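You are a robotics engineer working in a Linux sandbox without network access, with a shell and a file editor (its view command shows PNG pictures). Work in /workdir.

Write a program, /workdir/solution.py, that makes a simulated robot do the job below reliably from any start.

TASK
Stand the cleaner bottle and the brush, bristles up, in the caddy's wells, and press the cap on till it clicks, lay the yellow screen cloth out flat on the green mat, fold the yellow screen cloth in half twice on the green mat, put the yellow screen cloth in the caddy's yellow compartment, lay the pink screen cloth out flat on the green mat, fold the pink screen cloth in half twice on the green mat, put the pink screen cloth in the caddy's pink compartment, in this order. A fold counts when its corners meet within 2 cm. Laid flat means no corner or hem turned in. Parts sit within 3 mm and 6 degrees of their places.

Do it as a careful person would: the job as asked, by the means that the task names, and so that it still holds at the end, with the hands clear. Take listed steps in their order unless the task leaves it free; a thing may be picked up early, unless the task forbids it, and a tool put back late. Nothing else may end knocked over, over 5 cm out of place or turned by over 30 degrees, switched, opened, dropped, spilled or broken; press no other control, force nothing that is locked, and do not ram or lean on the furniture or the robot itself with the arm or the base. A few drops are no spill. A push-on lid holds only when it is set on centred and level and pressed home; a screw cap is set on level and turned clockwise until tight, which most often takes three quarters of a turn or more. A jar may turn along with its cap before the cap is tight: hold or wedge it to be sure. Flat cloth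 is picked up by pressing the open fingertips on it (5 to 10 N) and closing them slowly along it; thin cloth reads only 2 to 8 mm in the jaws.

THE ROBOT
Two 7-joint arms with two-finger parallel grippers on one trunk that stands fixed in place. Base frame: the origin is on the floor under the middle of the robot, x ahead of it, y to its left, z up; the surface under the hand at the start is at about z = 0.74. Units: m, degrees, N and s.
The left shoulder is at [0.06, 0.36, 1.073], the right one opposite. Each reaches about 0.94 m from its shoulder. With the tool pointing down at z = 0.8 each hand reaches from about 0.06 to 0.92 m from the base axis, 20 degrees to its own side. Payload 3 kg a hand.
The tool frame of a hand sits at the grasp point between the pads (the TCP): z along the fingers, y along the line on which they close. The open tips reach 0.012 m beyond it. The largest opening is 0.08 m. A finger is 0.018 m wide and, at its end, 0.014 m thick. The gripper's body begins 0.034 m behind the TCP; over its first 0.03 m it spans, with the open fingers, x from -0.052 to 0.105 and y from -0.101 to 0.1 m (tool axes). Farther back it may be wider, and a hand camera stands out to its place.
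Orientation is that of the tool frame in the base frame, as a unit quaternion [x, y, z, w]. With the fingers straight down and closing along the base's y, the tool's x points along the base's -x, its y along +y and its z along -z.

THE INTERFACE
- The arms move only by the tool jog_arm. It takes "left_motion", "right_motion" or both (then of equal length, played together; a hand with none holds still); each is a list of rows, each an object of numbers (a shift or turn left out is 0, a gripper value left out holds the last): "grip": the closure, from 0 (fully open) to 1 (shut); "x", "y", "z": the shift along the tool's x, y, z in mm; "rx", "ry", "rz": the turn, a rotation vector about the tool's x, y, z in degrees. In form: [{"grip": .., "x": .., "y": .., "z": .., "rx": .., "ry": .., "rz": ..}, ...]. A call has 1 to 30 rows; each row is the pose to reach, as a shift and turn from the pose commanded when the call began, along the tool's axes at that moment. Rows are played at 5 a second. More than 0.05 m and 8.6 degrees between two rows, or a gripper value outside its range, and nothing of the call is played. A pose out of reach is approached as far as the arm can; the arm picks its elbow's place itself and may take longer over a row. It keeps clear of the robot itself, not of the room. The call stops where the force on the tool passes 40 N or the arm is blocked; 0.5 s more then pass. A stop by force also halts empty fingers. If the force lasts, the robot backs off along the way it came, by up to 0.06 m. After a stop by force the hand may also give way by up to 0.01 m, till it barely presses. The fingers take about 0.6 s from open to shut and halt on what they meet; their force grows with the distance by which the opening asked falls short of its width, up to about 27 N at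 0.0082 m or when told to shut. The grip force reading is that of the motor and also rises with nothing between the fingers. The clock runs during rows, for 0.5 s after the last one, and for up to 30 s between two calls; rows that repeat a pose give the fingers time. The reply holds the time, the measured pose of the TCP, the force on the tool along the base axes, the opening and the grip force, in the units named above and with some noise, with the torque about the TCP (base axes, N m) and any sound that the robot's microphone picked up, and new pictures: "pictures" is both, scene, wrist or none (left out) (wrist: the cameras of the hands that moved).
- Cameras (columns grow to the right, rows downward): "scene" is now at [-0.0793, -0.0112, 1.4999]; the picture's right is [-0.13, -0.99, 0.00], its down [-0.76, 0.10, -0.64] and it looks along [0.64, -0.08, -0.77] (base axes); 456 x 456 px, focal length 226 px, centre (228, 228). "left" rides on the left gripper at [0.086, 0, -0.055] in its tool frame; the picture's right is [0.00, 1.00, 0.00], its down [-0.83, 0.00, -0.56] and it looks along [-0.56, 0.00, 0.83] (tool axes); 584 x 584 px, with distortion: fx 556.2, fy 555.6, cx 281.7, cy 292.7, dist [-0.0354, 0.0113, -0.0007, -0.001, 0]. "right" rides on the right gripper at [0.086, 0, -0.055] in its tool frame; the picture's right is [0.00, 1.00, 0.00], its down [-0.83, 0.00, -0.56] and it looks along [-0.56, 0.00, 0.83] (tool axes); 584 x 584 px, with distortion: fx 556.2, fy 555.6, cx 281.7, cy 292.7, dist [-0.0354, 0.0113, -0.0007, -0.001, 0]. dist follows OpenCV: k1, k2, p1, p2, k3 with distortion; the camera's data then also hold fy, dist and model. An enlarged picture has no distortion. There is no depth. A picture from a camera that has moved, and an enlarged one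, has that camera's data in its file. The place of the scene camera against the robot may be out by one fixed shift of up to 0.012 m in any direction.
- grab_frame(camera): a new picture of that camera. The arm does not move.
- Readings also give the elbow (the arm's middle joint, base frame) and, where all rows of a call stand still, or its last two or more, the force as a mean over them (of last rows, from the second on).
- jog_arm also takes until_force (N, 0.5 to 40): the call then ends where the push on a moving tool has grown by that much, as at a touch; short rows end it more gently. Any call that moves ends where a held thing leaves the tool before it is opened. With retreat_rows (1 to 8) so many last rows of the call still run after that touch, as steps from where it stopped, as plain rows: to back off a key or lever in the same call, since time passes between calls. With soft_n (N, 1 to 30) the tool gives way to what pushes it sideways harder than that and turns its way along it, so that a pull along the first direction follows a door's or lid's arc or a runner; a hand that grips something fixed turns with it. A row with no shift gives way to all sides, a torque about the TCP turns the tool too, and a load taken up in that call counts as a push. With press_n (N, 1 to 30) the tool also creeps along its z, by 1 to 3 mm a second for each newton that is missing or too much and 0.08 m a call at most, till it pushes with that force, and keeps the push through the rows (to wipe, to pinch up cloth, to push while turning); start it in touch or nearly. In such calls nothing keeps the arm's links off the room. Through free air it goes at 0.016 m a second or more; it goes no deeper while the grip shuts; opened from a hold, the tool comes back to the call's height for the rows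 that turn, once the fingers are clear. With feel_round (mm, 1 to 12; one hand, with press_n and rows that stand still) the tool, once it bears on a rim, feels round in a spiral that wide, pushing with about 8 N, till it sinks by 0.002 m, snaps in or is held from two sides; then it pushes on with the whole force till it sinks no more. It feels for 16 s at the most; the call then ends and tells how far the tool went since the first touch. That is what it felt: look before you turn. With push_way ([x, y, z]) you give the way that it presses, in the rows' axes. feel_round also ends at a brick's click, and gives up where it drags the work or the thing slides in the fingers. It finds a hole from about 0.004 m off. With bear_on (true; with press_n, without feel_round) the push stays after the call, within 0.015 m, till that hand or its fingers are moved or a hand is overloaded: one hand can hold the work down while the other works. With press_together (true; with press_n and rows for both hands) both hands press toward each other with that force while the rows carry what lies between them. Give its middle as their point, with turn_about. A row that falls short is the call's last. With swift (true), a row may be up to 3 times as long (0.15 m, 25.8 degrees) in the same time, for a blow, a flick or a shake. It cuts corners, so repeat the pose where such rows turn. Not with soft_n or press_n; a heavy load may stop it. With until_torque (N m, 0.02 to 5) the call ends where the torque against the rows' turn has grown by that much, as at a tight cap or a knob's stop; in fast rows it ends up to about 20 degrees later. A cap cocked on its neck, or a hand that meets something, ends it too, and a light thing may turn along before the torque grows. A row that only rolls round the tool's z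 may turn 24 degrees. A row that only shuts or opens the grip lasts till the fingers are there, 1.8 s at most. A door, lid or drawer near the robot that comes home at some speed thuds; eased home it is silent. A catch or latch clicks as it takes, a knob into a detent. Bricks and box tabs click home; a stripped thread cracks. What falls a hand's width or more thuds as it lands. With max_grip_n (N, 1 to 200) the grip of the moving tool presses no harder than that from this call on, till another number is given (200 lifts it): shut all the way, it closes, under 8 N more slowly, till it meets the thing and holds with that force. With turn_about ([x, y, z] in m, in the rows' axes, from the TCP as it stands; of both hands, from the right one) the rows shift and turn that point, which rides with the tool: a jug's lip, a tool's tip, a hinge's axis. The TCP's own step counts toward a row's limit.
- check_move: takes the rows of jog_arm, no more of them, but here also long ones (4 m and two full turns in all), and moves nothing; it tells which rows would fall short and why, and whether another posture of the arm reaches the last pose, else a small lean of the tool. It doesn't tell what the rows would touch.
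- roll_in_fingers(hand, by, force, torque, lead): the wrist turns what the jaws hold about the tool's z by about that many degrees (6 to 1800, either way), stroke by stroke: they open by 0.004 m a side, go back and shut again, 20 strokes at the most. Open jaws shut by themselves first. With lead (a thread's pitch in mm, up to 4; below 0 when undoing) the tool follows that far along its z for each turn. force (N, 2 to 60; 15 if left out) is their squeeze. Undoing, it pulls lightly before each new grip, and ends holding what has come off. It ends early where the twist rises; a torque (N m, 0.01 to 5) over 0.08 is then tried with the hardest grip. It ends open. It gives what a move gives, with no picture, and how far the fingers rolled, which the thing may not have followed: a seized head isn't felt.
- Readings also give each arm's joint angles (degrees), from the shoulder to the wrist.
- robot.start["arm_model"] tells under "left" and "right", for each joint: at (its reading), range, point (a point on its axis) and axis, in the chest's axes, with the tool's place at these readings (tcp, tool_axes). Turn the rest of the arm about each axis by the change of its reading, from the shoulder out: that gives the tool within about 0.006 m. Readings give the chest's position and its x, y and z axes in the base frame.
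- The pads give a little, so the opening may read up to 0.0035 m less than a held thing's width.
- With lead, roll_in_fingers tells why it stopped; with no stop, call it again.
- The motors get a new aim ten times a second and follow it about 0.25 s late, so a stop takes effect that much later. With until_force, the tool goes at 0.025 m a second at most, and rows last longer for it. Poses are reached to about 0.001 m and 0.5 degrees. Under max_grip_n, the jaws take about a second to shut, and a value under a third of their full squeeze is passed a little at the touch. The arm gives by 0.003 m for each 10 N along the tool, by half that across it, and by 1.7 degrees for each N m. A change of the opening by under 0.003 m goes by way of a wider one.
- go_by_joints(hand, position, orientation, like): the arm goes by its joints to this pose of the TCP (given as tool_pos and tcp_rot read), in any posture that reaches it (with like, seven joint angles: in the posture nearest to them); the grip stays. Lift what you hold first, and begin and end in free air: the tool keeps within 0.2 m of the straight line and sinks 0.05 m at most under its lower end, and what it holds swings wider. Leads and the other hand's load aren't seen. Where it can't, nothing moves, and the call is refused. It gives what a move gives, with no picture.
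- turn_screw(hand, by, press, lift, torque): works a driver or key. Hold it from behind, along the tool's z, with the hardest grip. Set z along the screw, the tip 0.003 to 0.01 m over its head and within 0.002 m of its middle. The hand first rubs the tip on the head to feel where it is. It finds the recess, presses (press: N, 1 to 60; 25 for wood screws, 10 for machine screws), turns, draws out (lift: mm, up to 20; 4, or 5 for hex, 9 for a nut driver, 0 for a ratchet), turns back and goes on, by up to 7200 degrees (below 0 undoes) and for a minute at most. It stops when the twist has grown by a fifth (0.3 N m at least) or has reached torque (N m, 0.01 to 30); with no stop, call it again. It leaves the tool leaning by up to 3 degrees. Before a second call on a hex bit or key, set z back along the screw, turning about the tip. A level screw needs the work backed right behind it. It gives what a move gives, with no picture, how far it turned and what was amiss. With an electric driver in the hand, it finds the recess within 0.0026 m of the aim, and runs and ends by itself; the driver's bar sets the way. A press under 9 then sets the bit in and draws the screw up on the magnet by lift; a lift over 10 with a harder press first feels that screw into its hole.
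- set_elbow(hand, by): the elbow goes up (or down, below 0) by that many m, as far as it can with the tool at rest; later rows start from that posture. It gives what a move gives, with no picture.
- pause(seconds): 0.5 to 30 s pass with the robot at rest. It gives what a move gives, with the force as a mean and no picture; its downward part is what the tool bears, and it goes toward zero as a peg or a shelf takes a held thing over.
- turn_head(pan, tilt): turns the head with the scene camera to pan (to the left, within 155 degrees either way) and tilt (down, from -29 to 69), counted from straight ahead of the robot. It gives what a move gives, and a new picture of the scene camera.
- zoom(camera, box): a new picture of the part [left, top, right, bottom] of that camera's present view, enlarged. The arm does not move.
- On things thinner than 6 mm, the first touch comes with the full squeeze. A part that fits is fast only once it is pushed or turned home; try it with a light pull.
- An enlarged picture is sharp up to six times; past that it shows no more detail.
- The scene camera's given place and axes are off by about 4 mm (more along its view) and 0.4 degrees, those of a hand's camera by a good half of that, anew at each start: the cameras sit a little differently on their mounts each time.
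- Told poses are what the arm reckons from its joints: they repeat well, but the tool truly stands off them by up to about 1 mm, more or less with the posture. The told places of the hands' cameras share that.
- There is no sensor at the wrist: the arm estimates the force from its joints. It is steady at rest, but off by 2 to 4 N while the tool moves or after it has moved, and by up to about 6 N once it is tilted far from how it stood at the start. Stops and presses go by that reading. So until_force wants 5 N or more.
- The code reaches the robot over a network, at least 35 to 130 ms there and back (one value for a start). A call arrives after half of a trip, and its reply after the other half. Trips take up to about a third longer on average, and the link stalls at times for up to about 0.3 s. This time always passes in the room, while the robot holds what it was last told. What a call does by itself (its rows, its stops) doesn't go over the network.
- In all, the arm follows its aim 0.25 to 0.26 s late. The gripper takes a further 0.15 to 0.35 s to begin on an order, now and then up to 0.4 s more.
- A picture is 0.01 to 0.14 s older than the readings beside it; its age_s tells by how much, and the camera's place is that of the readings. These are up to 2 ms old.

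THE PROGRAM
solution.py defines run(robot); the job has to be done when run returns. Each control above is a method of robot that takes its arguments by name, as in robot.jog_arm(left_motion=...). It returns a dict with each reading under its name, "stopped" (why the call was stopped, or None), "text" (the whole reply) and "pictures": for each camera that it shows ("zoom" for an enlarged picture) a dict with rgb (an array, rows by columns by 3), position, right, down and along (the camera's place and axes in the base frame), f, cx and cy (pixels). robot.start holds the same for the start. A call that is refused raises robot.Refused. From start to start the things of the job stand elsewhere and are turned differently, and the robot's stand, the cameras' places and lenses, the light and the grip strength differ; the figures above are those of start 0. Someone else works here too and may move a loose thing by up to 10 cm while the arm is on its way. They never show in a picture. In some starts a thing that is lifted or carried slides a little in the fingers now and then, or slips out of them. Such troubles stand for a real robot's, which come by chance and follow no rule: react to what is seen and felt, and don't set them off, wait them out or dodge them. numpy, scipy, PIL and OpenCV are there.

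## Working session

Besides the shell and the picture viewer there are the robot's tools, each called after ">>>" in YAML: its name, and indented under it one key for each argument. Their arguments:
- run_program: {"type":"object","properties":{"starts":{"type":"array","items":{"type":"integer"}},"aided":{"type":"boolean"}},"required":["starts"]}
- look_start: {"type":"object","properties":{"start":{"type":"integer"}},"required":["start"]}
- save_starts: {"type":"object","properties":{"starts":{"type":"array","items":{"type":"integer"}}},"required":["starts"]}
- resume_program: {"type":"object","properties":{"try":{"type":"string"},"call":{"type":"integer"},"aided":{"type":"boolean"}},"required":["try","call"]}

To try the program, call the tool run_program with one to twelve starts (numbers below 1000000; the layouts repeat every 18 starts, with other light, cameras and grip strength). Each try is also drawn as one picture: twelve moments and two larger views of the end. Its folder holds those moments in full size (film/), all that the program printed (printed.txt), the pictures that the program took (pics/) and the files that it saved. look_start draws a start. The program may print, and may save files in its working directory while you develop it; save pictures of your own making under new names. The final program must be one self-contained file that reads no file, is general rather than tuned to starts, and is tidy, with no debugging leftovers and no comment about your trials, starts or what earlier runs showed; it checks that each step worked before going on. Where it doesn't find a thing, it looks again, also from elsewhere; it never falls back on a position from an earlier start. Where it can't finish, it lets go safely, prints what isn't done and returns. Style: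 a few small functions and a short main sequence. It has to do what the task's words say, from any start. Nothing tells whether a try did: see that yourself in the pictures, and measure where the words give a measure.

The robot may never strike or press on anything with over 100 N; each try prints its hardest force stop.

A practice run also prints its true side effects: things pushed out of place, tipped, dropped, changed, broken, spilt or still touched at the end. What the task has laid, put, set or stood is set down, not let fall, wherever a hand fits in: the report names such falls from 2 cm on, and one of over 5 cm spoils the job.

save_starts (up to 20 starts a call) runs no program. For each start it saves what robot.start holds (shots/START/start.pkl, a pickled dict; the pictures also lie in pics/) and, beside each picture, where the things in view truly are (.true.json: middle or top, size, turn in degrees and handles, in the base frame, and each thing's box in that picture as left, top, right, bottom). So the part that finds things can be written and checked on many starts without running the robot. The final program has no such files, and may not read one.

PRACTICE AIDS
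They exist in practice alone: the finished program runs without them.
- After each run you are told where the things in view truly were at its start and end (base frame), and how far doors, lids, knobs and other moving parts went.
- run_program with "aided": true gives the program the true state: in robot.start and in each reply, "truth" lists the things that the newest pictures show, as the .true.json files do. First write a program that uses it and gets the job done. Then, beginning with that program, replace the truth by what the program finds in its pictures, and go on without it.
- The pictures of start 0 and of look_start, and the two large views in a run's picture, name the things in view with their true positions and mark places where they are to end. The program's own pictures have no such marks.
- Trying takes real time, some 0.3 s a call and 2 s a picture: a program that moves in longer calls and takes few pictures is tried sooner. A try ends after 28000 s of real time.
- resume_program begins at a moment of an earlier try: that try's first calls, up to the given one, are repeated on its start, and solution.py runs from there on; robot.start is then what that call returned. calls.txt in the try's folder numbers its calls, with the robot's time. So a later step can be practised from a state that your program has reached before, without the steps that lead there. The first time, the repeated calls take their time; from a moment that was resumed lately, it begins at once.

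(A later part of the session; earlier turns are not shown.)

```bash
cd /workdir; wc -l dev/core.py dev/cam.py dev/things.py dev/cloth.py dev/skills.py dev/fold.py dev/kit.py dev/main.py; cat dev/core.py dev/main.py
```

```text
  139 dev/core.py
  108 dev/cam.py
  133 dev/things.py
  186 dev/cloth.py
  533 dev/skills.py
  216 dev/fold.py
  148 dev/kit.py
   36 dev/main.py
 1499 total
from collections import namedtuple
from contextlib import suppress
from itertools import combinations, permutations, product

import numpy as np
import cv2
from scipy.ndimage import gaussian_filter1d, map_coordinates, maximum_filter1d
from scipy.optimize import minimize
from scipy.spatial.transform import Rotation as Rot

TABLE = 0.74
TOUCH = TABLE + 0.0125      # TCP height at which the fingertips meet the mat
SIDE = {'left': 1, 'right': -1}
KEEP = float('nan')
GIVE = 0.00035      # of a pressing arm, in m per N


class Failed(Exception):
    """A step that could not be done."""


def other_hand(hand):
    return 'left' if hand == 'right' else 'right'


def unit(v):
    return v / (np.linalg.norm(v, axis=-1, keepdims=True) + 1e-12)


def cross(a, b):
    return a[..., 0] * b[..., 1] - a[..., 1] * b[..., 0]


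def perp(v):
    return np.array([-v[1], v[0]])


def heading(v):
    return np.degrees(np.arctan2(v[1], v[0]))


def towards(angle):
    return np.array([np.cos(np.radians(angle)), np.sin(np.radians(angle))])


def wrap(angle, middle=0.0, period=360.0):
    return (angle - middle + period / 2) % period - period / 2 + middle


def dist(a, b):
    return float(np.linalg.norm(np.asarray(a)[:2] - np.asarray(b)[:2]))


def attitude(yaw, pitch=0.0, roll=0.0):
    """Fingers down, the hand camera looking towards yaw; pitch leans the hand over to the camera's side."""
    return Rot.from_euler('ZYX', [yaw, -pitch, roll], degrees=True) * Rot.from_quat([0, 1, 0, 0])


class Arms:
    """Moves the hands through poses (x, y, z, yaw, pitch, roll) in the base frame."""

    def __init__(self, robot):
        self.robot, self.state, self.sounds, self.fell_short = robot, robot.start, '', False
        self.aims = {hand: self.measured(hand) for hand in SIDE}

    def measured(self, hand):
        turn = Rot.from_quat(self.state[hand + '_tcp_rot']) * Rot.from_quat([0, 1, 0, 0]).inv()
        yaw, pitch, roll = turn.as_euler('ZYX', degrees=True)
        return np.array([*self.state[hand + '_tool_pos'], wrap(yaw, -80 * SIDE[hand]), -pitch, roll])

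    def pose(self, hand):
        return self.aims[hand].copy()

    def width(self, hand):
        return self.state[hand + '_width']

    def play(self, paths, openings=None, **options):
        """One call through a pose a row. Rows count from the commanded pose, so that is kept track of."""
        for hand, path in paths.items():
            origin, back = self.aims[hand][:3], attitude(*self.aims[hand][3:]).inv()
            steps = [(*back.apply(q[:3] - origin) * 1000, *(back * attitude(*q[3:])).as_rotvec(degrees=True)) for q in path]
            rows = options[hand + '_motion'] = [dict(zip(('x', 'y', 'z', 'rx', 'ry', 'rz'), map(float, s))) for s in steps]
            for row, opening in zip(rows, (openings or {}).get(hand, ())):
                row.update({} if opening is None else {'grip': float(np.clip(1 - opening / 0.08, 0, 1))})
        self.state = self.robot.jog_arm(**{name: value for name, value in options.items() if value is not None})
        self.sounds += str(self.state.get('heard') or '')
        self.fell_short = False
        for hand in SIDE:
            aim, now = np.array(paths[hand][-1] if hand in paths else self.aims[hand]), self.measured(hand)
            if 'press_n' in options or options.get('pictures') or hand not in paths:
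                aim[:3] = now[:3] - (0, 0, GIVE * options.get('press_n', 0) * (hand in paths))
            astray = np.linalg.norm(aim[:3] - now[:3]) > 0.009 or abs(aim[3:] - now[3:]).max() > 2
            self.fell_short |= astray and hand in paths
            self.aims[hand] = now if astray or self.state['stopped'] and hand in paths else aim
        return self.state

    def move(self, goals, speed=0.23, smooth=1, opening=None, pictures=None, **options):
        """goals: hand -> waypoints, KEEP or a missing value holding the last. smooth averages rows against swinging."""
        ways, most = {}, max(map(len, goals.values()))
        for hand, points in goals.items():
            way = [self.pose(hand)]
            for point in [*points, *[()] * (most - len(points))]:
                q = np.r_[point, [KEEP] * (6 - len(point))]
                way.append(np.where(np.isnan(q), way[-1], q))
            ways[hand] = np.array(way)
        steps = [np.diff(way, axis=0) for way in ways.values()]
        seconds = np.max([np.maximum(np.linalg.norm(d[:, :3], axis=1) / speed, np.linalg.norm(d[:, 3:], axis=1) / 38)
                          for d in steps], axis=0)
        knots = np.r_[0, np.cumsum(seconds + 1e-6)]
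        times = np.linspace(0, knots[-1], int(np.ceil(knots[-1] / 0.2)) + 1)[1:]
        paths, still = {}, 2 if pictures else 0
        for hand, way in ways.items():
            path = np.array([np.interp(times, knots, column) for column in way.T]).T
            path = np.vstack([way[:1]] * (smooth - 1) + [path] + [way[-1:]] * (smooth - 1 + still))
            paths[hand] = np.array([path[i:i + smooth].mean(axis=0) for i in range(len(path) - smooth + 1)])
        count = len(times) + smooth - 1 + still
        for first in range(0, count, 30):
            reply = self.play({hand: path[first:first + 30] for hand, path in paths.items()}, dict.fromkeys(paths, [opening] * 30),
                              pictures=pictures if first + 30 >= count else None, **options)
            if reply['stopped'] or self.fell_short:
                break
        return reply

    def is_at(self, hand, pose):
        off = np.nan_to_num(self.pose(hand)[:len(pose)] - pose)
        return np.linalg.norm(off[:3]) < 0.006 and all(abs(off[3:]) < 4)

    def reach(self, goals, **options):
        """A move that tells whether the hands have got to their last waypoints."""
        self.move(goals, **options)
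        return all(self.is_at(hand, points[-1]) for hand, points in goals.items())

    def go(self, poses, **options):
        """Takes the hands to their poses, one after the other if they get in each other's way. True if they are there."""
        self.move({hand: [pose] for hand, pose in poses.items()}, **options)
        for hand in [*poses, *poses]:
            if not self.is_at(hand, poses[hand]):
                self.move({hand: [poses[hand]]}, **options)
        return all(self.is_at(hand, pose) for hand, pose in poses.items())


# ---------------------------------------------------------------- the job

STEPS = (('finding the mat and the caddy', Bench.find_bearings),
         ('standing the bottle in its well', stand_in_well, BOTTLE),
         ('standing the brush in its well', stand_in_well, BRUSH),
         ('pressing the cap on', press_cap_on),
         ('folding the yellow cloth and putting it away', put_away, 'yellow', 'pink'),
         ('folding the pink cloth and putting it away', put_away, 'pink'))


def set_down_load(bench):
    """Sets down the part or the cloth that a hand still holds."""
    if bench.width('right') > 0.016 and bench.state['right_finger_force'] > 10:
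        bench.move({'right': [(KEEP, KEEP, TOUCH + 0.02)]}, speed=0.025, until_force=6)
        bench.move({'right': [()]}, opening=0.05)
    elif holding(bench, SIDE):
        let_down(bench)


def run(robot):
    robot = Logged(robot)
    vary(robot)
    bench = Bench(robot)
    for done, (_, step, *arguments) in enumerate(STEPS):
        try:
            step(bench, *arguments)
            note(bench, 'DONE', STEPS[done][0][:24], round(bench.state['time']))
            dump(bench)
        except (Failed, robot.Refused) as trouble:
            print(f'Stopped: {trouble}. Not done:', '; '.join(name for name, *_ in STEPS[done:]))
            set_down_load(bench)
            break
    show(bench, {}, 'end')
    bench.move({hand: [(KEEP, KEEP, max(bench.pose(hand)[2], 1.0))] for hand in SIDE}, opening=0.08)
```

```bash
cd /workdir; cat dev/skills.py
```

```text
# ---------------------------------------------------------------- the work place

SHOULDER = {hand: np.array([0.06, 0.36 * side, 1.073]) for hand, side in SIDE.items()}
TILT = 21       # of the fingers that set a hem down
GRIP = 20       # on cloth, in N
ELBOW_UP = [10, 10, 0, 125, 0, 55, -80]     # joint angles


def view_pose(centre, height, yaw, pitch=-30):
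    """The hand pose whose camera looks at a point of the table from that height."""
    turn = attitude(yaw, pitch)
    along = turn.apply([-0.56, 0, 0.83])
    camera = np.array([*centre[:2], TABLE]) + along * height / along[2]
    return (*(camera - turn.apply([0.086, 0, -0.055])), yaw, pitch, 0)


def strain(hand, place):
    """By how much a pose, or a place on the table, lies beyond the reach of a hand."""
    pose = np.r_[place, (0, 0, TOUCH, 0, 0, 0)[len(place):]]
    axis = attitude(*pose[3:]).apply(UP) if pose[4:].any() else -UP
    wrist = pose[:3] - 0.207 * axis - SHOULDER[hand]
    stretch = np.hypot(np.linalg.norm(np.cross(wrist, axis)) - 0.088, wrist @ axis) - 0.711
    return max(stretch, 0.24 - dist(pose, SHOULDER[hand]), 0.27 - pose[0])


def in_reach(hand, place):
    return strain(hand, place) < 0


def pair(middle, angle, gap, z, pitch=0):
    """Poses of two hands side by side, cameras outward, the pair facing angle."""
    return {hand: (*(middle + side * towards(angle + 90) * gap / 2), z, angle - 90 * side, pitch, 0)
            for hand, side in SIDE.items()}


def leaning(poses, ahead, roll):
    """The same poses with the fingers pointing that many degrees ahead."""
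    return {hand: (*pose[:5], roll * np.sign(towards(pose[3] + 90) @ ahead)) for hand, pose in poses.items()}


def in_turn(*pairs):
    return {hand: [poses[hand] for poses in pairs] for hand in SIDE}


def pair_angle(left, right):
    return wrap(heading(np.subtract(left[:2], right[:2])) - 90)


def lean(gap):
    """Hands that work close together lean apart."""
    return float(np.clip((0.16 - gap) * 250, 0, 15))


class Bench(Arms):
    """The arms together with what has been found out about the work place."""

    def __init__(self, robot):
        super().__init__(robot)
        self.errors = {}        # of the hand cameras' mounts
        self.mat = None         # near edge, far edge, left edge
        self.caddy = None       # x, y, and the heading from the yellow to the pink compartment
        self.places = {}        # where each part and cloth was last seen or put
        self.other = None       # outline of the cloth that waits its turn

    def picture(self, hand):
        reply = self.state if hand in (self.state.get('pictures') or {}) else self.robot.grab_frame(camera=hand)
        return corrected(reply['pictures'][hand], self.errors.get(hand, np.zeros(6)))

    def calibrate(self, centre):
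        views = []
        for turn, height, pitch in ((50, 0.3, 0), (0, 0.47, -8), (-50, 0.3, 0)):
            self.move({hand: [view_pose(centre, height, turn - 90 * side, pitch)] for hand, side in SIDE.items()},
                      smooth=2, opening=0.08, pictures='wrist')
            views += [(hand, self.picture(hand)) for hand in SIDE]
        self.errors = mount_errors(views, centre)

    def find_bearings(self):
        """Finds the mat and the caddy with the head's camera, then more closely with those of the hands."""
        pic = self.state['pictures']['scene']
        for pan in (0, -25, 25, None):
            self.mat = mat_bounds(pic, (0.65, 0), 0.75)
            self.caddy, match = caddy_pose(pic, (0.65, -0.15), 0.5)
            if self.mat is not None and match > 0.25:
                break
            if pan is None:
                raise Failed('the mat and the caddy are not to be seen')
            self.move({hand: [(0.45, 0.6 * side, 1.1)] for hand, side in SIDE.items()})
            pic = self.robot.turn_head(pan=pan, tilt=48)['pictures']['scene']
        near, right, left = self.room()
        for name in COMPARTMENTS:
            ring = self.outline_in(pic, name, (near + 0.2, left))
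            self.places[name] = np.array([near + 0.2, left]) if ring is None else ring.mean(axis=0)
        self.calibrate(np.array([near + 0.15, right + 0.14]))
        end = ((self.mat[0] + self.mat[1]) / 2, self.mat[2] - 0.2)
        self.move({'left': [view_pose(end, 0.6, -90)], 'right': [self.rest_pose('right')]}, pictures='wrist')
        closer = mat_bounds(self.picture('left'), end, 0.33)
        if closer is not None:
            self.mat = np.where(abs(closer - self.mat) < 0.04, closer, self.mat)

    def look_at_caddy(self, *first_view):
        """Finds the caddy anew with the right hand's camera from (height, yaw, pitch), and gives the picture."""
        self.untwist()
        self.park('left')
        for view in (first_view, (0.58, 90, -10), (0.58, 45, -10)):
            self.move({'right': [view_pose(self.caddy, *view)]}, opening=0.08, pictures='wrist')
            pic = self.picture('right')
            caddy, match = caddy_pose(pic, self.caddy, 0.3)
            if match > 0.4:
                self.caddy = caddy
                return pic
        raise Failed('the caddy is not to be seen')

    def well(self, part):
        return in_caddy(self.caddy, part.well)

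    def caddy_corners(self, margin=0.0):
        return in_caddy(self.caddy, rectangle((0, 0), 0.195 + margin, 0.128 + margin))

    def room(self):
        """The free part of the mat: its near, right and left bounds."""
        return max(self.mat[0] + 0.02, 0.38), self.caddy_corners()[:, 1].max() + 0.04, self.mat[2] - 0.16

    def placed(self, figure):
        """The shift that brings a figure into the free part of the mat, as near to both arms as may be."""
        near, right, left = self.room()
        low, high = np.min(figure, axis=0), np.max(figure, axis=0)
        return np.array([near - low[0], max(right - low[1], min(-(low[1] + high[1]) / 2, left - high[1]))])

    def rest_pose(self, hand):
        y = self.room()[1] - 0.2 if hand == 'right' else max(self.room()[1] + 0.35, 0.3)
        return (0.53, y, 1.03, -90 * SIDE[hand], 0, 0)

    def park(self, hand):
        if not self.is_at(hand, self.rest_pose(hand)):
            self.move({hand: [self.rest_pose(hand)]})

    def untwist(self, always=False):
        """Sets right an arm whose elbow has wandered aside, before it meets a joint's limit or the other arm."""
        for hand in SIDE:
            joints, pose = self.state[hand + '_joint angles'], self.rest_pose(hand)
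            if always or abs(joints[2]) > 25 or joints[3] < 20:
                self.move({hand: [(KEEP, KEEP, max(self.pose(hand)[2], 1.0))]})
                with suppress(self.robot.Refused):
                    self.state = self.robot.go_by_joints(hand=hand, position=[float(v) for v in pose[:3]], like=ELBOW_UP,
                                                         orientation=attitude(*pose[3:]).as_quat().tolist())
                self.aims[hand] = self.measured(hand)

    def outline_in(self, pic, name, centre):
        """The largest outline of a colour on the mat to the left of the caddy."""
        self.plan = plan = Plan(pic, centre, 0.36, TABLE + 0.002)
        bounds = [(self.mat[0] - 0.03, self.caddy[1]), (self.mat[1] + 0.1, self.mat[2] + 0.03)]
        within = cv2.rectangle(np.zeros(plan.rgb.shape[:2], np.uint8), *plan.pixels(bounds).tolist(), 1, -1)
        cv2.fillPoly(within, [plan.pixels(self.caddy_corners(-0.005))], 0)
        return largest(plan, cv2.morphologyEx(colour(plan.rgb, name), cv2.MORPH_CLOSE, np.ones((3, 3), np.uint8)) & within)

    def cloth_outline(self, name, centre, height):
        """The cloth's outline as the left hand's camera sees it from above, and whether it is seen whole."""
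        views = [view_pose(centre + 0.1 * height * towards(yaw), height, yaw) for yaw in (-90, -115, -140, -165)]
        self.untwist()
        self.move({'left': [min(views, key=lambda view: max(strain('left', view), -0.04))], 'right': [self.rest_pose('right')]},
                  opening=0.08, pictures='wrist')
        pic = self.picture('left')
        ring = self.outline_in(pic, name, centre)
        if ring is None:
            return None, False
        u, v = project(pic, np.c_[ring, np.full(len(ring), TABLE)]).T
        across = abs(u - pic['cx'])
        return ring, not np.any((across > 274) | (v < 6) | (v > 576) | ((v > 420) & (across > 188)))

    def find_cloth(self, name, height=0.52):
        """The cloth's outline, looked for where it should be and then all over the mat. None if it is not there."""
        near, right, left = self.room()
        others = [np.array([x, y]) for y in (left, right + 0.1) for x in (near + 0.28, near + 0.1)]
        centre = self.places[name]
        for _ in range(7):
            ring, whole = self.cloth_outline(name, np.array([np.clip(centre[0], 0.42, 0.74), centre[1]]), height)
            if whole or ring is None and not others:
                break
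            centre, height = others.pop(0) if ring is None else (ring.min(axis=0) + ring.max(axis=0)) / 2, 0.58
        if ring is not None:
            self.places[name] = ring.mean(axis=0)
            seen(self, name, ring)
        return ring

    def cloth_in_caddy(self, name):
        plan = Plan(self.look_at_caddy(0.47, 90, -26), self.caddy, 0.28, FLOOR + 0.004)
        within = cv2.fillPoly(np.zeros(plan.rgb.shape[:2], np.uint8), [plan.pixels(self.caddy_corners(0.03))], 1)
        ring = largest(plan, cv2.morphologyEx(colour(plan.rgb, name) & within, cv2.MORPH_OPEN, disc(19)))
        seen(self, name, ring, plan)
        return ring

    def on_mat(self, points, margin):
        return all(self.mat[0] - margin < x < self.mat[1] + margin and y < self.mat[2] + margin for x, y in points)

    def can_pinch(self, hand, spot):
        fingers = [spot.at + towards(spot.across) * offset for offset in (-0.04, 0, 0.04)]
        blocks = [self.caddy_corners(0.008)] + ([] if self.other is None else [self.other])
        return (in_reach(hand, spot.at) and in_reach(hand, spot.at + spot.shift) and self.on_mat(fingers, 0.014)
                and all(depth_in(block, finger) < -0.012 for block in blocks for finger in fingers))

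    def can_hold(self, spots):
        left, right = spots['left'].at, spots['right'].at
        angle, gap = pair_angle(left, right), dist(left, right)
        yaws = [wrap(spots[hand].across + 90, angle - 90 * side, 180) for hand, side in SIDE.items()]
        twist = max(abs(yaw - angle + 90 * side) for yaw, side in zip(yaws, SIDE.values()))
        return (abs(angle) < (62 if gap > 0.2 else 50) and gap > 0.095 + 0.002 * twist
                and all(abs(yaw + 80 * side) < 90 for yaw, side in zip(yaws, SIDE.values()))
                and all(self.can_pinch(hand, spot) for hand, spot in spots.items()))


# ---------------------------------------------------------------- handling cloth

def wobbling(path):
    """The path with a slight turn in every other row: a row without any motion would wait for the fingers."""
    path = np.array(path)
    path[-2::-2, 3] += 0.6
    return path


def slide(bench, shifts, last, step, force):
    """Presses the fingertips on the cloth and takes them to another opening in steps, each hand shifting along."""
    ends = {hand: bench.pose(hand)[:2] + shift for hand, shift in shifts.items()}
    for _ in range(3):
        firsts = {hand: bench.width(hand) for hand in shifts}
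        counts = {hand: int(max(abs(last - firsts[hand]) / step, dist(end, bench.pose(hand)) / 0.02) + 0.5) for hand, end in ends.items()}
        rows = np.arange(-5, max(counts.values()) + 2)
        paths, openings = {}, {}
        for hand, end in ends.items():
            pose, parts = bench.pose(hand), np.clip(rows / max(counts[hand], 1), 0, 1)
            path = np.array([[*(pose[:2] + part * (end - pose[:2])), *pose[2:]] for part in parts])
            paths[hand] = wobbling(path) if dist(end, pose) < 0.001 * counts[hand] else path
            openings[hand] = [None] * 5 + list(np.linspace(firsts[hand], last, counts[hand] + 1)[1:])
        reply = bench.play(paths, openings, press_n=force, max_grip_n=200)
        if not reply['stopped'] or all(abs(bench.width(hand) - last) < 0.005 for hand in shifts):
            break


def squeeze(bench, hands, rise, ease=0.003):
    """Eases the fingertips off the mat, shuts them and lifts. Cloth that is squeezed and pressed at once rears up."""
    eased = {hand: np.r_[bench.pose(hand)[:2], bench.measured(hand)[2] + ease, bench.pose(hand)[3:]] for hand in hands}
    paths = {hand: [pose + (0, 0, rise * part, 0, 0, 0) for part in (0, 0, 0, 0.3, 1)] for hand, pose in eased.items()}
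    for openings in ([None, 0], [0], [0]):
        if not bench.play(paths, dict.fromkeys(hands, openings), max_grip_n=GRIP)['stopped']:
            break


def holding(bench, hands):
    return [hand for hand in hands if 0.0009 < bench.width(hand) < 0.03]


def hover(bench, spots, span):
    """Brings the open hands over their spots. True if they get there."""
    angle, pitch = 0, 0
    if len(spots) == 2:
        angle, pitch = pair_angle(spots['left'].at, spots['right'].at), lean(dist(spots['left'].at, spots['right'].at))
    for hand in set(SIDE) - set(spots):
        bench.park(hand)
    yaws = {hand: wrap(spot.across + 90, angle - (90 if len(spots) == 2 else 80) * SIDE[hand], 180) for hand, spot in spots.items()}
    return bench.go({hand: (*spot.at, TOUCH + 0.07, yaws[hand], pitch, 0) for hand, spot in spots.items()}, opening=span, max_grip_n=200)


def pinch(bench, spots, span=SPAN, force=7, rise=0.025, step=0.008, ajar=0.013):
    """Presses the open fingertips on the cloth, closes them slowly and lifts a little. True if every hand has cloth."""
    bench.move({hand: [(*spot.at, TOUCH + 0.008)] for hand, spot in spots.items()}, speed=0.16)
    slide(bench, {hand: spot.shift * (1 - ajar / span) for hand, spot in spots.items()}, ajar, step, force)
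    squeeze(bench, spots, rise)
    return len(holding(bench, spots)) == len(spots)


def smooth_out(bench, shifts, span, force):
    """Opens the fingers while they press on the cloth, which spreads what they had pinched up, and lifts them."""
    slide(bench, shifts, span, span / 5, force)
    bench.move({hand: [(KEEP, KEEP, TOUCH + 0.08)] for hand in shifts})


def put_back(bench, spots, span=SPAN):
    if all(dist(bench.pose(hand), spot.at + spot.shift) < 0.02 and bench.pose(hand)[2] < TOUCH + 0.05
           for hand, spot in spots.items()):
        bench.move({hand: [(KEEP, KEEP, TOUCH + 0.005)] for hand in spots}, speed=0.08)
        smooth_out(bench, {hand: -spot.shift for hand, spot in spots.items()}, span, 7)


def let_down(bench):
    """Sets down the cloth that still hangs from a hand, and gives its new middle."""
    near, right, left = bench.room()
    hands = holding(bench, SIDE)
    if len(hands) == 2:
        bench.move({'right': [()]}, opening=0.06)
    for hand in hands[:1]:
        x, y = near + 0.12, right + (0.34 if hand == 'left' else 0.06)
        for _ in range(3):
            bench.go({name: (KEEP, KEEP, 1.1) for name in SIDE})
            bench.park(other_hand(hand))
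            above = (x, y - 0.25 * SIDE[hand], 1.1, -90 * SIDE[hand], 0, 0)
            if bench.reach({hand: [above, (x, y, TOUCH + 0.012)]}, smooth=3):
                break
            bench.untwist(always=True)
        bench.move({hand: [()]}, opening=0.06)
        bench.move({hand: [(KEEP, KEEP, TOUCH + 0.08)]})
    return np.array([near + 0.12, right + 0.2])


def drag_out(bench, ring, first, last, skip=0):
    """Lifts the cloth by one tip and draws it along the mat from first to last. Gives its new middle."""
    middle = ring.mean(axis=0)
    ranked = sorted(tips(ring), key=lambda tip: (dist(tip.at, last) < 0.09) - tip.corner - 4 * dist(tip.at, middle))
    spots = [spot for tip in ranked for spot in tip_spots(tip)] + [edge_spot(ring, i) for i in range(0, len(ring), 20)]
    choices = [(hand, spot) for hand in SIDE for spot in spots if bench.can_pinch(hand, spot)]
    if not choices:
        raise Failed('no part of the cloth can be reached')
    hand, spot = choices[skip % len(choices)]
    show(bench, {hand: spot}, 'drag')
    if not (hover(bench, {hand: spot}, SPAN) and pinch(bench, {hand: spot})):
        note(bench, 'MISS', bench.width(hand))
        put_back(bench, {hand: spot})
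        return None
    if hand == 'right':
        return let_down(bench)
    over = middle if in_reach(hand, middle) else spot.at
    bench.move({hand: [(*over, 1.0), (*over, 1.16), (*first, 1.16, -90)]}, smooth=4)
    way = [(*(first + part * (last - first)), z) for part, z in ((0.36, 1.04), (0.87, 0.81), (1, TOUCH + 0.01))]
    if not bench.reach({hand: way}, speed=0.19, smooth=3):
        return let_down(bench)
    bench.move({hand: [()]}, opening=0.06)
    bench.move({hand: [(KEEP, KEEP, TOUCH + 0.08)]})
    return (first + last) / 2


def pair_on(point, end, ahead, angle, gap):
    """The poses of both hands at a point (distance to go, height, roll) of a straight course."""
    return leaning(pair(end - ahead * point[0], angle, gap, point[1], lean(gap)), ahead, point[2])


def along(course, *line):
    return in_turn(*[pair_on(point, *line) for point in course])


def draw_along(bench, goals, speed):
    """Takes a cloth along a course with both hands. True if they get to its end and still have the cloth."""
    return len(holding(bench, SIDE)) == 2 and bench.reach(goals, speed=speed, smooth=4) and len(holding(bench, SIDE)) == 2


def over_edge(bench, end, top, length):
    """A course that lets a hanging cloth down in front of the table and draws it over the edge, that length below the hands.

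    The edge strokes layers together and turns out corners that are tucked under.
    """
    edge = end[0] - bench.mat[0] + 0.023
    tilt = -np.clip(300 * (0.375 - bench.mat[0]), 20, 35)       # close to the trunk, the elbows would fold up
    arc = [(edge - length * np.cos(rise), TABLE + length * np.sin(rise), tilt * (0.6 * rise - 0.25)) for rise in (1.2, 0.8, 0.4)]
    return [(edge + 0.035, top, tilt), (edge + 0.035, TABLE + length, tilt), *arc]


def lay_course(bench, hold, gap, top):
    """Where a held cloth is laid: the pair's angle, the way of the drag, its length and end, and the cloth's middle."""
    held = pair_angle(hold.spots['left'].at, hold.spots['right'].at)
    way = -1 if hold.body is None or hold.body @ towards(held) > 0 else 1
    side = SIDE.get(hold.corner_hand, 1)
    courses = []
    for angle in (35 * side, 0) if hold.corner_hand and hold.length < 0.17 else (0,):
        ahead, across = way * towards(angle), side * towards(angle + 90)
        if hold.body is None:
            figure = [across * (gap / 2 + 0.03), -across * (gap / 2 + 0.03), ahead * 0.08, -ahead * 0.22]
        else:
            corner = across * (gap / 2 + 0.014) + ahead * 0.085
            figure = [corner - a * across - b * ahead for a in (0, min(gap + 0.07, SIZE)) for b in (0, SIZE)]
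        end = bench.placed(figure)
        runs = [run for run in np.arange(0.1, top - TABLE, 0.01)
                if all(in_reach(hand, pose) for hand, pose in pair(end - ahead * run, angle, gap, top).items())]
        runs *= all(in_reach(hand, pose) for hand, pose in pair(end + ahead * 0.04, angle, gap, TOUCH).items())
        courses.append((angle, ahead, max(runs, default=0.1), end, end + (np.min(figure, axis=0) + np.max(figure, axis=0)) / 2))
    return max(courses, key=lambda course: min(course[2], 0.27))


def spread(bench, hold, span):
    """Lifts the cloth in two hands, pulls it taut and lays it down with its body trailing. Gives its new middle."""
    spots = {hand: widened(spot, span) for hand, spot in hold.spots.items()}
    if not (hover(bench, spots, span) and pinch(bench, spots, span)):
        note(bench, 'MISS', bench.width('left'), bench.width('right'))
        put_back(bench, spots, span)
        return None
    left, right = bench.pose('left')[:2], bench.pose('right')[:2]
    gap, top = dist(left, right), 1.04 if hold.length > 0.22 and hold.body is not None else 1.1
    angle, ahead, run, end, middle = lay_course(bench, hold, max(gap, hold.length), top)
    course = [(run, top, 0), (0.66 * run, TABLE + 0.72 * (top - TABLE), 0), (0.08, 0.81, TILT)]
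    if ahead[0] > 0.99:
        course = over_edge(bench, end, top, 0.19)
    lifted = pair((left + right) / 2 + (0 if hold.body is None else 0.1 * hold.body), pair_angle(left, right), gap, 1.025, lean(gap))
    bench.move({hand: [lifted[hand], *poses] for hand, poses in along(course[:1], end, ahead, angle, gap).items()}, smooth=4)
    if len(holding(bench, SIDE)) == 2:
        bench.move(along(course[:1], end, ahead, angle, max(gap, hold.length) + 0.05), speed=0.025, until_force=5)
    note(bench, 'gap', round(gap, 3), round(dist(bench.pose('left'), bench.pose('right')), 3), 'run', round(run, 2), bench.width('left'), bench.width('right'))
    gap = dist(bench.pose('left'), bench.pose('right'))
    if not draw_along(bench, along(course + [(0.03, TOUCH + 0.028, TILT), (0, TOUCH + 0.028, TILT)], end, ahead, angle, gap), 0.16):
        note(bench, 'LOST', bench.width('left'), bench.width('right'))
        return let_down(bench)
    bench.move(along([(0, TOUCH + 0.005, TILT), (-0.003, TOUCH + 0.002, 0)], end, ahead, angle, gap), speed=0.04)
    note(bench, 'down', bench.pose('left')[:2].round(3).tolist(), bench.pose('right')[:2].round(3).tolist(), ahead.round(2).tolist())
    smooth_out(bench, dict.fromkeys(SIDE, ahead * 0.05), 0.08, 5)
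    return middle


def nip(bench, at, yaw, span, shift, roll=0):
    """A pinch of the right hand, which leans away from the caddy's wells. True if it has cloth."""
    above = (*at, TOUCH + 0.14, yaw, -12, roll)
    bench.park('left')
    if not bench.go({'right': above}, opening=span, max_grip_n=200):
        return False
    bench.move({'right': [(*at, TOUCH + 0.014)]})
    slide(bench, {'right': shift}, 0.012, 0.004, 5)
    squeeze(bench, ['right'], 0.004, 0.002)
    return bool(holding(bench, ['right']))


def fetch_back(bench, name):
    """Takes a cloth out of the caddy and lays it on the mat."""
    for attempt in range(4):
        ring = bench.cloth_in_caddy(name)
        if ring is None:
            return
        show(bench, {}, 'fetch')
        places = [in_caddy(bench.caddy, np.add(middle, offset)) for middle in COMPARTMENTS.values()
                  for offset in product((-0.035, 0, 0.035), (0, 0.03, 0.06))]
        at = sorted(places, key=lambda place: -depth_in(ring, place))[attempt]
        if nip(bench, at, bench.caddy[2] + 90, 0.06, np.zeros(2)):
            bench.places[name] = let_down(bench)
            return
        bench.move({'right': [(KEEP, KEEP, TOUCH + 0.14)]})


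def on_the_mat(bench, name):
    """The cloth's outline on the mat; it is fetched if it lies in the caddy."""
    ring = bench.find_cloth(name)
    if ring is None:
        fetch_back(bench, name)
        ring = bench.find_cloth(name)
    if ring is None:
        raise Failed(f'the {name} cloth is not to be found')
    return ring


def turn_on_mat(bench, ring, angle):
    """Turns the cloth about its middle under the open fingertips and shifts it within reach. Gives its new middle."""
    middle = centre_of(ring)
    turned = (ring - middle) @ np.array([towards(angle), towards(angle + 90)])
    goal = bench.placed(turned)
    pivot = np.maximum(goal, (goal[0], bench.room()[1] + np.linalg.norm(turned, axis=1).max() - 0.04))
    bench.park('right')
    if bench.go({'left': (*middle, TOUCH + 0.07, -85 - angle / 2, 0, 0)}, opening=0.08):
        bench.move({'left': [(KEEP, KEEP, TOUCH + 0.008)]}, speed=0.16)
        bench.play({'left': [bench.pose('left')] * 5}, press_n=5)
        bench.move({'left': [pivot, (*pivot, KEEP, -85 + angle / 2), goal]}, speed=0.08, press_n=5)
        bench.move({'left': [(KEEP, KEEP, TOUCH + 0.08)]})
    return goal


def nearly_open(ring):
    return area(ring) > 0.85 * SIZE ** 2


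def ranked_holds(ring, crosswise, tried):
    """All ways to take the cloth in two hands, the best first. tried: the way into the cloth from a hem that was of no use."""
    def rated(hold):
        if hold.body is None:
            return hold
        share = 0.4 * nearly_open(ring) if hold.body @ tried > 0.7 else 1
        return hold._replace(worth=hold.worth * share * (0.92 - 0.08 * hold.body[0]))
    found = tips(ring)
    holds = map(rated, [*corner_holds(ring, found), *hem_holds(ring, found), *(cross_holds(ring, found) if crosswise else ())])
    return sorted((hold for hold in holds if hold.worth > 0.1), key=lambda hold: -hold.worth)


def is_handy(bench, ring, hold):
    """Whether the hands get at a hold. A cloth that is nearly open is taken by its far hem, to go over the table's edge."""
    return bench.can_hold(hold.spots) and not (nearly_open(ring) and (hold.body is None or hold.body[0] > 0))


def worth_turning(ring, best, handy):
    """Whether a hem that the hands can't get at promises much more than the best one that they can."""
    return (best.body is not None and best.worth > max(0.55, 1.3 * handy[0].worth if handy else 0)
            and depth_in(ring, centre_of(ring)) > 0.055 and in_reach('left', centre_of(ring)))


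def lay_flat(bench, name):
    """Opens the cloth out step by step until it lies flat where it can be folded. Gives its corners."""
    misses, stalls, widest, crosswise, turned, laid = 0, 0, 0, True, False, np.zeros(2)
    for _ in range(60):
        ring = on_the_mat(bench, name)
        corners = corners_of(ring)
        if has_shape(ring, SIZE, SIZE, 0.011, 0.011) and bench.on_mat(corners, 0.004) and first_creases(bench, corners):
            return corners
        if area(ring) > widest + 0.002:
            stalls, widest = 0, area(ring)
        elif not misses and not turned:
            stalls += 1
        holds = ranked_holds(ring, crosswise, laid * (stalls > (area(ring) > 0.93 * SIZE ** 2))) if misses < 4 and stalls < 5 else []
        handy = [hold for hold in holds if is_handy(bench, ring, hold)]
        turned = bool(holds) and not turned and worth_turning(ring, holds[0], handy)
        if turned:
            show(bench, holds[0].spots, f'turn{-heading(-holds[0].body):.0f}')
            bench.places[name], laid = turn_on_mat(bench, ring, -heading(-holds[0].body)), np.zeros(2)
            continue
        handy = handy or [hold for hold in holds if bench.can_hold(hold.spots)]
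        if handy:
            hold = handy[min(misses // 2, len(handy) - 1)]
            show(bench, hold.spots, f'{"x" if hold.body is None else "h" if hold.corner_hand else "c"}{hold.worth:.1f}' + ('' if hold.body is None else 'NF'[int(hold.body[0] < 0)]))
            middle = spread(bench, hold, SPAN + 0.014 * (misses % 2))
            laid = np.zeros(2) if hold.body is None or middle is None else np.array([np.sign(hold.body[0]), 0])
        else:
            near, right, left = bench.room()
            first = np.array([near + 0.1, max(right + 0.02, -0.16)])
            middle = drag_out(bench, ring, first, np.array([near + 0.1, min(first[1] + 0.42, left + 0.08)]), misses)
            widest = 0
        misses = misses + 1 if middle is None else 0
        if middle is not None:
            bench.places[name], crosswise = middle, not handy or hold.body is not None
    raise Failed(f'the {name} cloth does not come to lie flat')


def move_aside(bench, name):
    """Gathers the cloth that has to wait at the mat's far left if it is in the other's way."""
    near, right, left = bench.room()
    x, y = min(bench.mat[1] - 0.1, 0.8), bench.mat[2] - 0.085
    for attempt in range(3):
        ring = on_the_mat(bench, name)
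        if attempt == 2 or not np.any((ring[:, 0] < near + 0.33) & (ring[:, 1] < min(right + 0.38, left - 0.04))):
            break
        if drag_out(bench, ring, np.array([x - 0.08, y]), np.array([x + 0.02, y]), attempt) is not None:
            bench.places[name] = np.array([x - 0.04, y])
    show(bench, {}, 'aside')
    return ring
```

```bash
cd /workdir; cat dev/fold.py
```

```text
# ---------------------------------------------------------------- folding and putting away

# The ways in which the creases are laid: both hands get at the first fold's middle line, and the right one at the second's crease
FIRST_FOLD, SECOND_FOLD = -45, 35

# The fingers' course over a crease that is pressed down: the distance to go until its place, the TCP's height, the roll
IRONING = [(-0.008, TOUCH + 0.025, 0), (-0.022, TOUCH + 0.006, 0), (-0.024, TOUCH + 0.003, 0), (-0.024, TOUCH + 0.02, 0)]

# The right hand's course over a wall of the caddy: how far past the wall, the TCP's height, the roll
OVER_WALL = ((-0.029, 0.94, 40), (-0.019, 0.902, 38), (0.036, 0.885, 30), (0.096, 0.84, 20), (0.131, 0.8, 8),
             (0.144, 0.77, 0), (0.156, 0.764, 0))
INWARD = {'yellow': 1, 'pink': -1}      # from a compartment's outer wall, along the caddy
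LEAN = -12      # keeps the right hand's camera off the bottle and the brush


def middle_line(corners, side):
    """Pinches at the middles of a side and of the one opposite."""
    a, b = ((corners[k] + corners[(k + 1) % 4]) / 2 for k in (side, side + 2))
    return by_hand(*[Spot(end + way * 0.016, heading(way) + 90, np.zeros(2))
                     for end, way in ((a, unit(b - a)), (b, unit(a - b)))])


def first_creases(bench, corners):
    """The middle lines of a flat cloth that the hands can take, the handier one first."""
    lines = [middle_line(corners, side) for side in (0, 1)]
    return sorted(filter(bench.can_hold, lines), key=lambda spots: abs(pair_angle(spots['left'].at, spots['right'].at)))


def fold_course(bench, gap, angle):
    """Pairs of poses that draw a doubled cloth over the table's edge and on in a bend by that angle; and where they end."""
    ahead, turns = towards(angle), np.linspace(0, angle, 4)
    bend = [np.sign(angle) * 0.17 * (towards(90) - towards(turn + 90)) for turn in turns]
    end = bend[-1] + ahead * 0.045
    middles = ((np.array([-0.057, 0]), towards(90)), (end + ahead * 0.03, perp(ahead)), (end - ahead * 0.135, perp(ahead)))
    swept = [middle + side * across * (gap / 2 + 0.016) for middle, across in middles for side in (1, -1)]
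    shift = bench.placed([end + ahead * 0.08, *swept])
    shift[0] -= np.clip(1.3 * strain('right', shift + end + ahead * 0.025) + 0.012, 0, 0.02)       # to be taken up again
    pairs = [pair_on(point, shift, towards(0), 0, gap) for point in over_edge(bench, shift, 0.92, 0.105)[:-1]]
    pairs += [pair(shift + point, turn, gap, TABLE + 0.072, lean(gap)) for point, turn in zip(bend, turns)]
    return pairs + [pair(shift + end, angle, gap, TOUCH + 0.012, lean(gap))], shift + end


def fold(bench, name, angle):
    """Lifts the cloth by the middle line in the hands, so that it hangs double, and lays it down aslant. True if it stays held."""
    left, right = bench.pose('left')[:2], bench.pose('right')[:2]
    gap, ahead = dist(left, right), towards(angle)
    pairs, end = fold_course(bench, gap, angle)
    note(bench, 'held', bench.width('left'), bench.width('right'), angle)
    bench.move(in_turn(pair((left + right) / 2, pair_angle(left, right), gap, 0.92, lean(gap)), pairs[0]), speed=0.12, smooth=4)
    now(bench, 'hang')
    if not draw_along(bench, in_turn(*pairs[1:]), 0.1):
        note(bench, 'LOST', bench.width('left'), bench.width('right'))
        bench.places[name] = let_down(bench)
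        return False
    now(bench, 'set')
    if angle == FIRST_FOLD:
        bench.move({hand: [()] for hand in SIDE}, opening=0.03)
        bench.move(along([(0, TOUCH + 0.035, 0)], end, ahead, angle, gap), speed=0.08)
        bench.move({hand: [()] for hand in SIDE}, opening=0.001)
        bench.move(along(IRONING, end, ahead, angle, gap), speed=0.04)
    bench.move({hand: [()] for hand in SIDE}, opening=0.02 if angle == FIRST_FOLD else 0.03)
    bench.move({hand: [(KEEP, KEEP, TOUCH + 0.08)] for hand in SIDE}, speed=0.12)
    bench.places[name] = end - ahead * 0.045
    return True


def pinch_crease(bench, spots, least):
    """Pinches up a ridge along a middle line. True if the fingers stand apart by the least for all its layers."""
    pinch(bench, spots, 0.06, 10, 0.005, 0.005)
    if all(least < bench.width(hand) < 0.009 for hand in spots):
        return True
    note(bench, 'MISS', *[bench.width(hand) for hand in spots])
    put_back(bench, spots, 0.06)
    return False


def take_doubled(bench, spots):
    """Takes both layers of a doubled cloth by its middle line. True if both hands have them.

    Only at the crease do the layers rise together, so the right hand pinches there and lifts them into a ridge.
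    The left one closes loosely round that ridge and follows it out to the open hem.
    """
    if not (hover(bench, spots, 0.06) and pinch_crease(bench, {'right': spots['right']}, 0.0033)):
        return False
    crease, hem, low, pitch = spots['right'].at, spots['left'].at, TOUCH + 0.007, bench.pose('left')[4]
    inner = crease + 0.085 * unit(hem - crease)
    bench.move({'right': [(KEEP, KEEP, TOUCH + 0.035, KEEP, 18)],
                'left': [(*inner, TOUCH + 0.05, KEEP, 15), (*inner, low)]}, speed=0.06)
    bench.move({'left': [()]}, opening=0.01)
    bench.move({'right': [(KEEP, KEEP, low + 0.004, KEEP, pitch)], 'left': [(*hem, low, KEEP, pitch)]}, speed=0.04)
    bench.move({'left': [()]}, opening=0, max_grip_n=GRIP)
    snap(bench, 'left', f"w{bench.width('left') * 1000:.1f}")
    if 0.0038 < bench.width('left') < 0.009:
        return True
    note(bench, 'MISS', bench.width('left'), bench.width('right'))
    put_back(bench, spots, 0.07)
    return False


def fold_in_half(bench, name, corners):
    """Folds a flat cloth. Gives the corners of the doubled cloth."""
    spots = first_creases(bench, corners)[0]
    show(bench, spots, 'fold1')
    if hover(bench, spots, 0.06) and pinch_crease(bench, spots, 0.0009) and fold(bench, name, FIRST_FOLD):
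        ring = bench.find_cloth(name, 0.45)
        if has_shape(ring, SIZE / 2, SIZE, 0.005):
            return corners_of(ring)
    return None


def is_packet(ring):
    return has_shape(ring, SIZE / 2, SIZE / 2, 0.012, 0.011)


def fold_again(bench, name, corners):
    """Folds a doubled cloth. Gives the corners of the packet."""
    for _ in range(5):
        spots = middle_line(corners, int(np.argmax(side_lengths(corners)[:2])))
        if not bench.can_hold(spots):
            break
        show(bench, spots, 'fold2')
        laid = take_doubled(bench, spots) and fold(bench, name, SECOND_FOLD)
        ring = bench.find_cloth(name, 0.45)
        if laid and is_packet(ring):
            return quad(ring)
        if not has_shape(ring, SIZE / 2, SIZE, 0.013):
            break
        corners = corners_of(ring)
    return None


def grip_crease(bench, edge, inward, yaw):
    """Draws the packet's top layer back with one fingertip, which curls the crease up, and closes the other on that.

    True if all four layers are held.
    """
    bench.park('left')
    if not bench.go({'right': (*(edge + inward * 0.0035), TOUCH + 0.06, yaw, LEAN, 0)}, opening=0.039, max_grip_n=200):
        return False
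    bench.move({'right': [(KEEP, KEEP, TOUCH + 0.012)]}, speed=0.1)
    bench.play({'right': [bench.pose('right')] * 6}, press_n=6)
    bench.move({'right': [bench.pose('right')[:2] + inward * 0.008]}, speed=0.01, press_n=6)
    slide(bench, {'right': inward * 0.0135}, 0.012, 0.004, 6)
    squeeze(bench, ['right'], 0.002, 0.002)
    now(bench, 'shut')
    note(bench, 'packet', bench.width('right'))
    if 0.0043 < bench.width('right') < 0.0085:
        return True
    bench.move({'right': [()]}, opening=0.03)
    bench.move({'right': [(KEEP, KEEP, TOUCH + 0.08)]})
    return False


def take_packet(bench, name, corners):
    """Takes the folded cloth by its last crease, nearer to the open side, and lifts it till it hangs. True if it is held."""
    for _ in range(3):
        a, b = max(zip(corners, np.roll(corners, -1, axis=0)), key=lambda side: sum(side) @ towards(SECOND_FOLD))
        edge, inward = (a + b) / 2 + 0.022 * unit(b - a), perp(unit(b - a))
        show(bench, {}, 'take')
        if grip_crease(bench, edge, inward, heading(-inward) + 90 * INWARD[name]):
            bench.move({'right': [(*(edge + inward * 0.07), 0.85), (*(edge + inward * 0.12), 0.94)]}, speed=0.1, smooth=3)
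            return bool(holding(bench, ['right']))
        ring = bench.find_cloth(name, 0.45)
        if not is_packet(ring):
            break
        corners = quad(ring)
    return False


def over_caddy(bench, place, z, roll):
    """The right hand's pose at a place in the caddy's axes, rolled about the level crease that it holds."""
    yaw, pitch, roll = Rot.from_euler('ZXY', [bench.caddy[2] + 90, roll, -LEAN], degrees=True).as_euler('ZYX', degrees=True)
    return (*in_caddy(bench.caddy, place), z, yaw, -pitch, roll)


def lay_in(bench, name):
    """Draws the hanging packet over its compartment's outer wall, which strokes its layers together, and lays it down."""
    way = INWARD[name]
    course = [over_caddy(bench, (way * (past - 0.193), 0.0315 + way * 0.012), z, way * roll) for past, z, roll in OVER_WALL]
    beside = over_caddy(bench, (-0.12, 0.16), 0.94, 0)
    if not (bench.reach({'right': [beside, course[0]]}, speed=0.12, smooth=4) and holding(bench, ['right'])
            and bench.reach({'right': course[1:]}, speed=0.08, smooth=3)):
        note(bench, 'LOST over the caddy', bench.width('right'))
        bench.places[name] = let_down(bench)
        return
    bench.move({'right': [()]}, opening=0.02)
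    bench.move({'right': [(KEEP, KEEP, 0.9)]})


def stow(bench, name, corners):
    """Puts the packet into its compartment. True if it is seen there, still folded."""
    bench.look_at_caddy(0.47, 90, -26)
    if not take_packet(bench, name, corners):
        return False
    lay_in(bench, name)
    ring = bench.cloth_in_caddy(name)
    show(bench, {}, 'stowed'); now(bench, 'stowed')
    walls = in_caddy(bench.caddy, rectangle(COMPARTMENTS[name], 0.104, 0.102))
    if ring is not None and 0.19 < area(ring) / SIZE ** 2 < 0.36 and all(depth_in(walls, point) > 0 for point in ring):
        return True
    fetch_back(bench, name)
    return False


def put_away(bench, name, waiting=None):
    """Lays a cloth flat, folds it twice and stows it. After a step that went wrong it begins anew."""
    bench.other = waiting and move_aside(bench, waiting)
    for _ in range(6):
        corners = lay_flat(bench, name)
        for step in (fold_in_half, fold_again):
            corners = None if corners is None else step(bench, name, corners)
        if corners is not None and stow(bench, name, corners):
            return
    raise Failed(f'the {name} cloth does not stay neatly folded')
```

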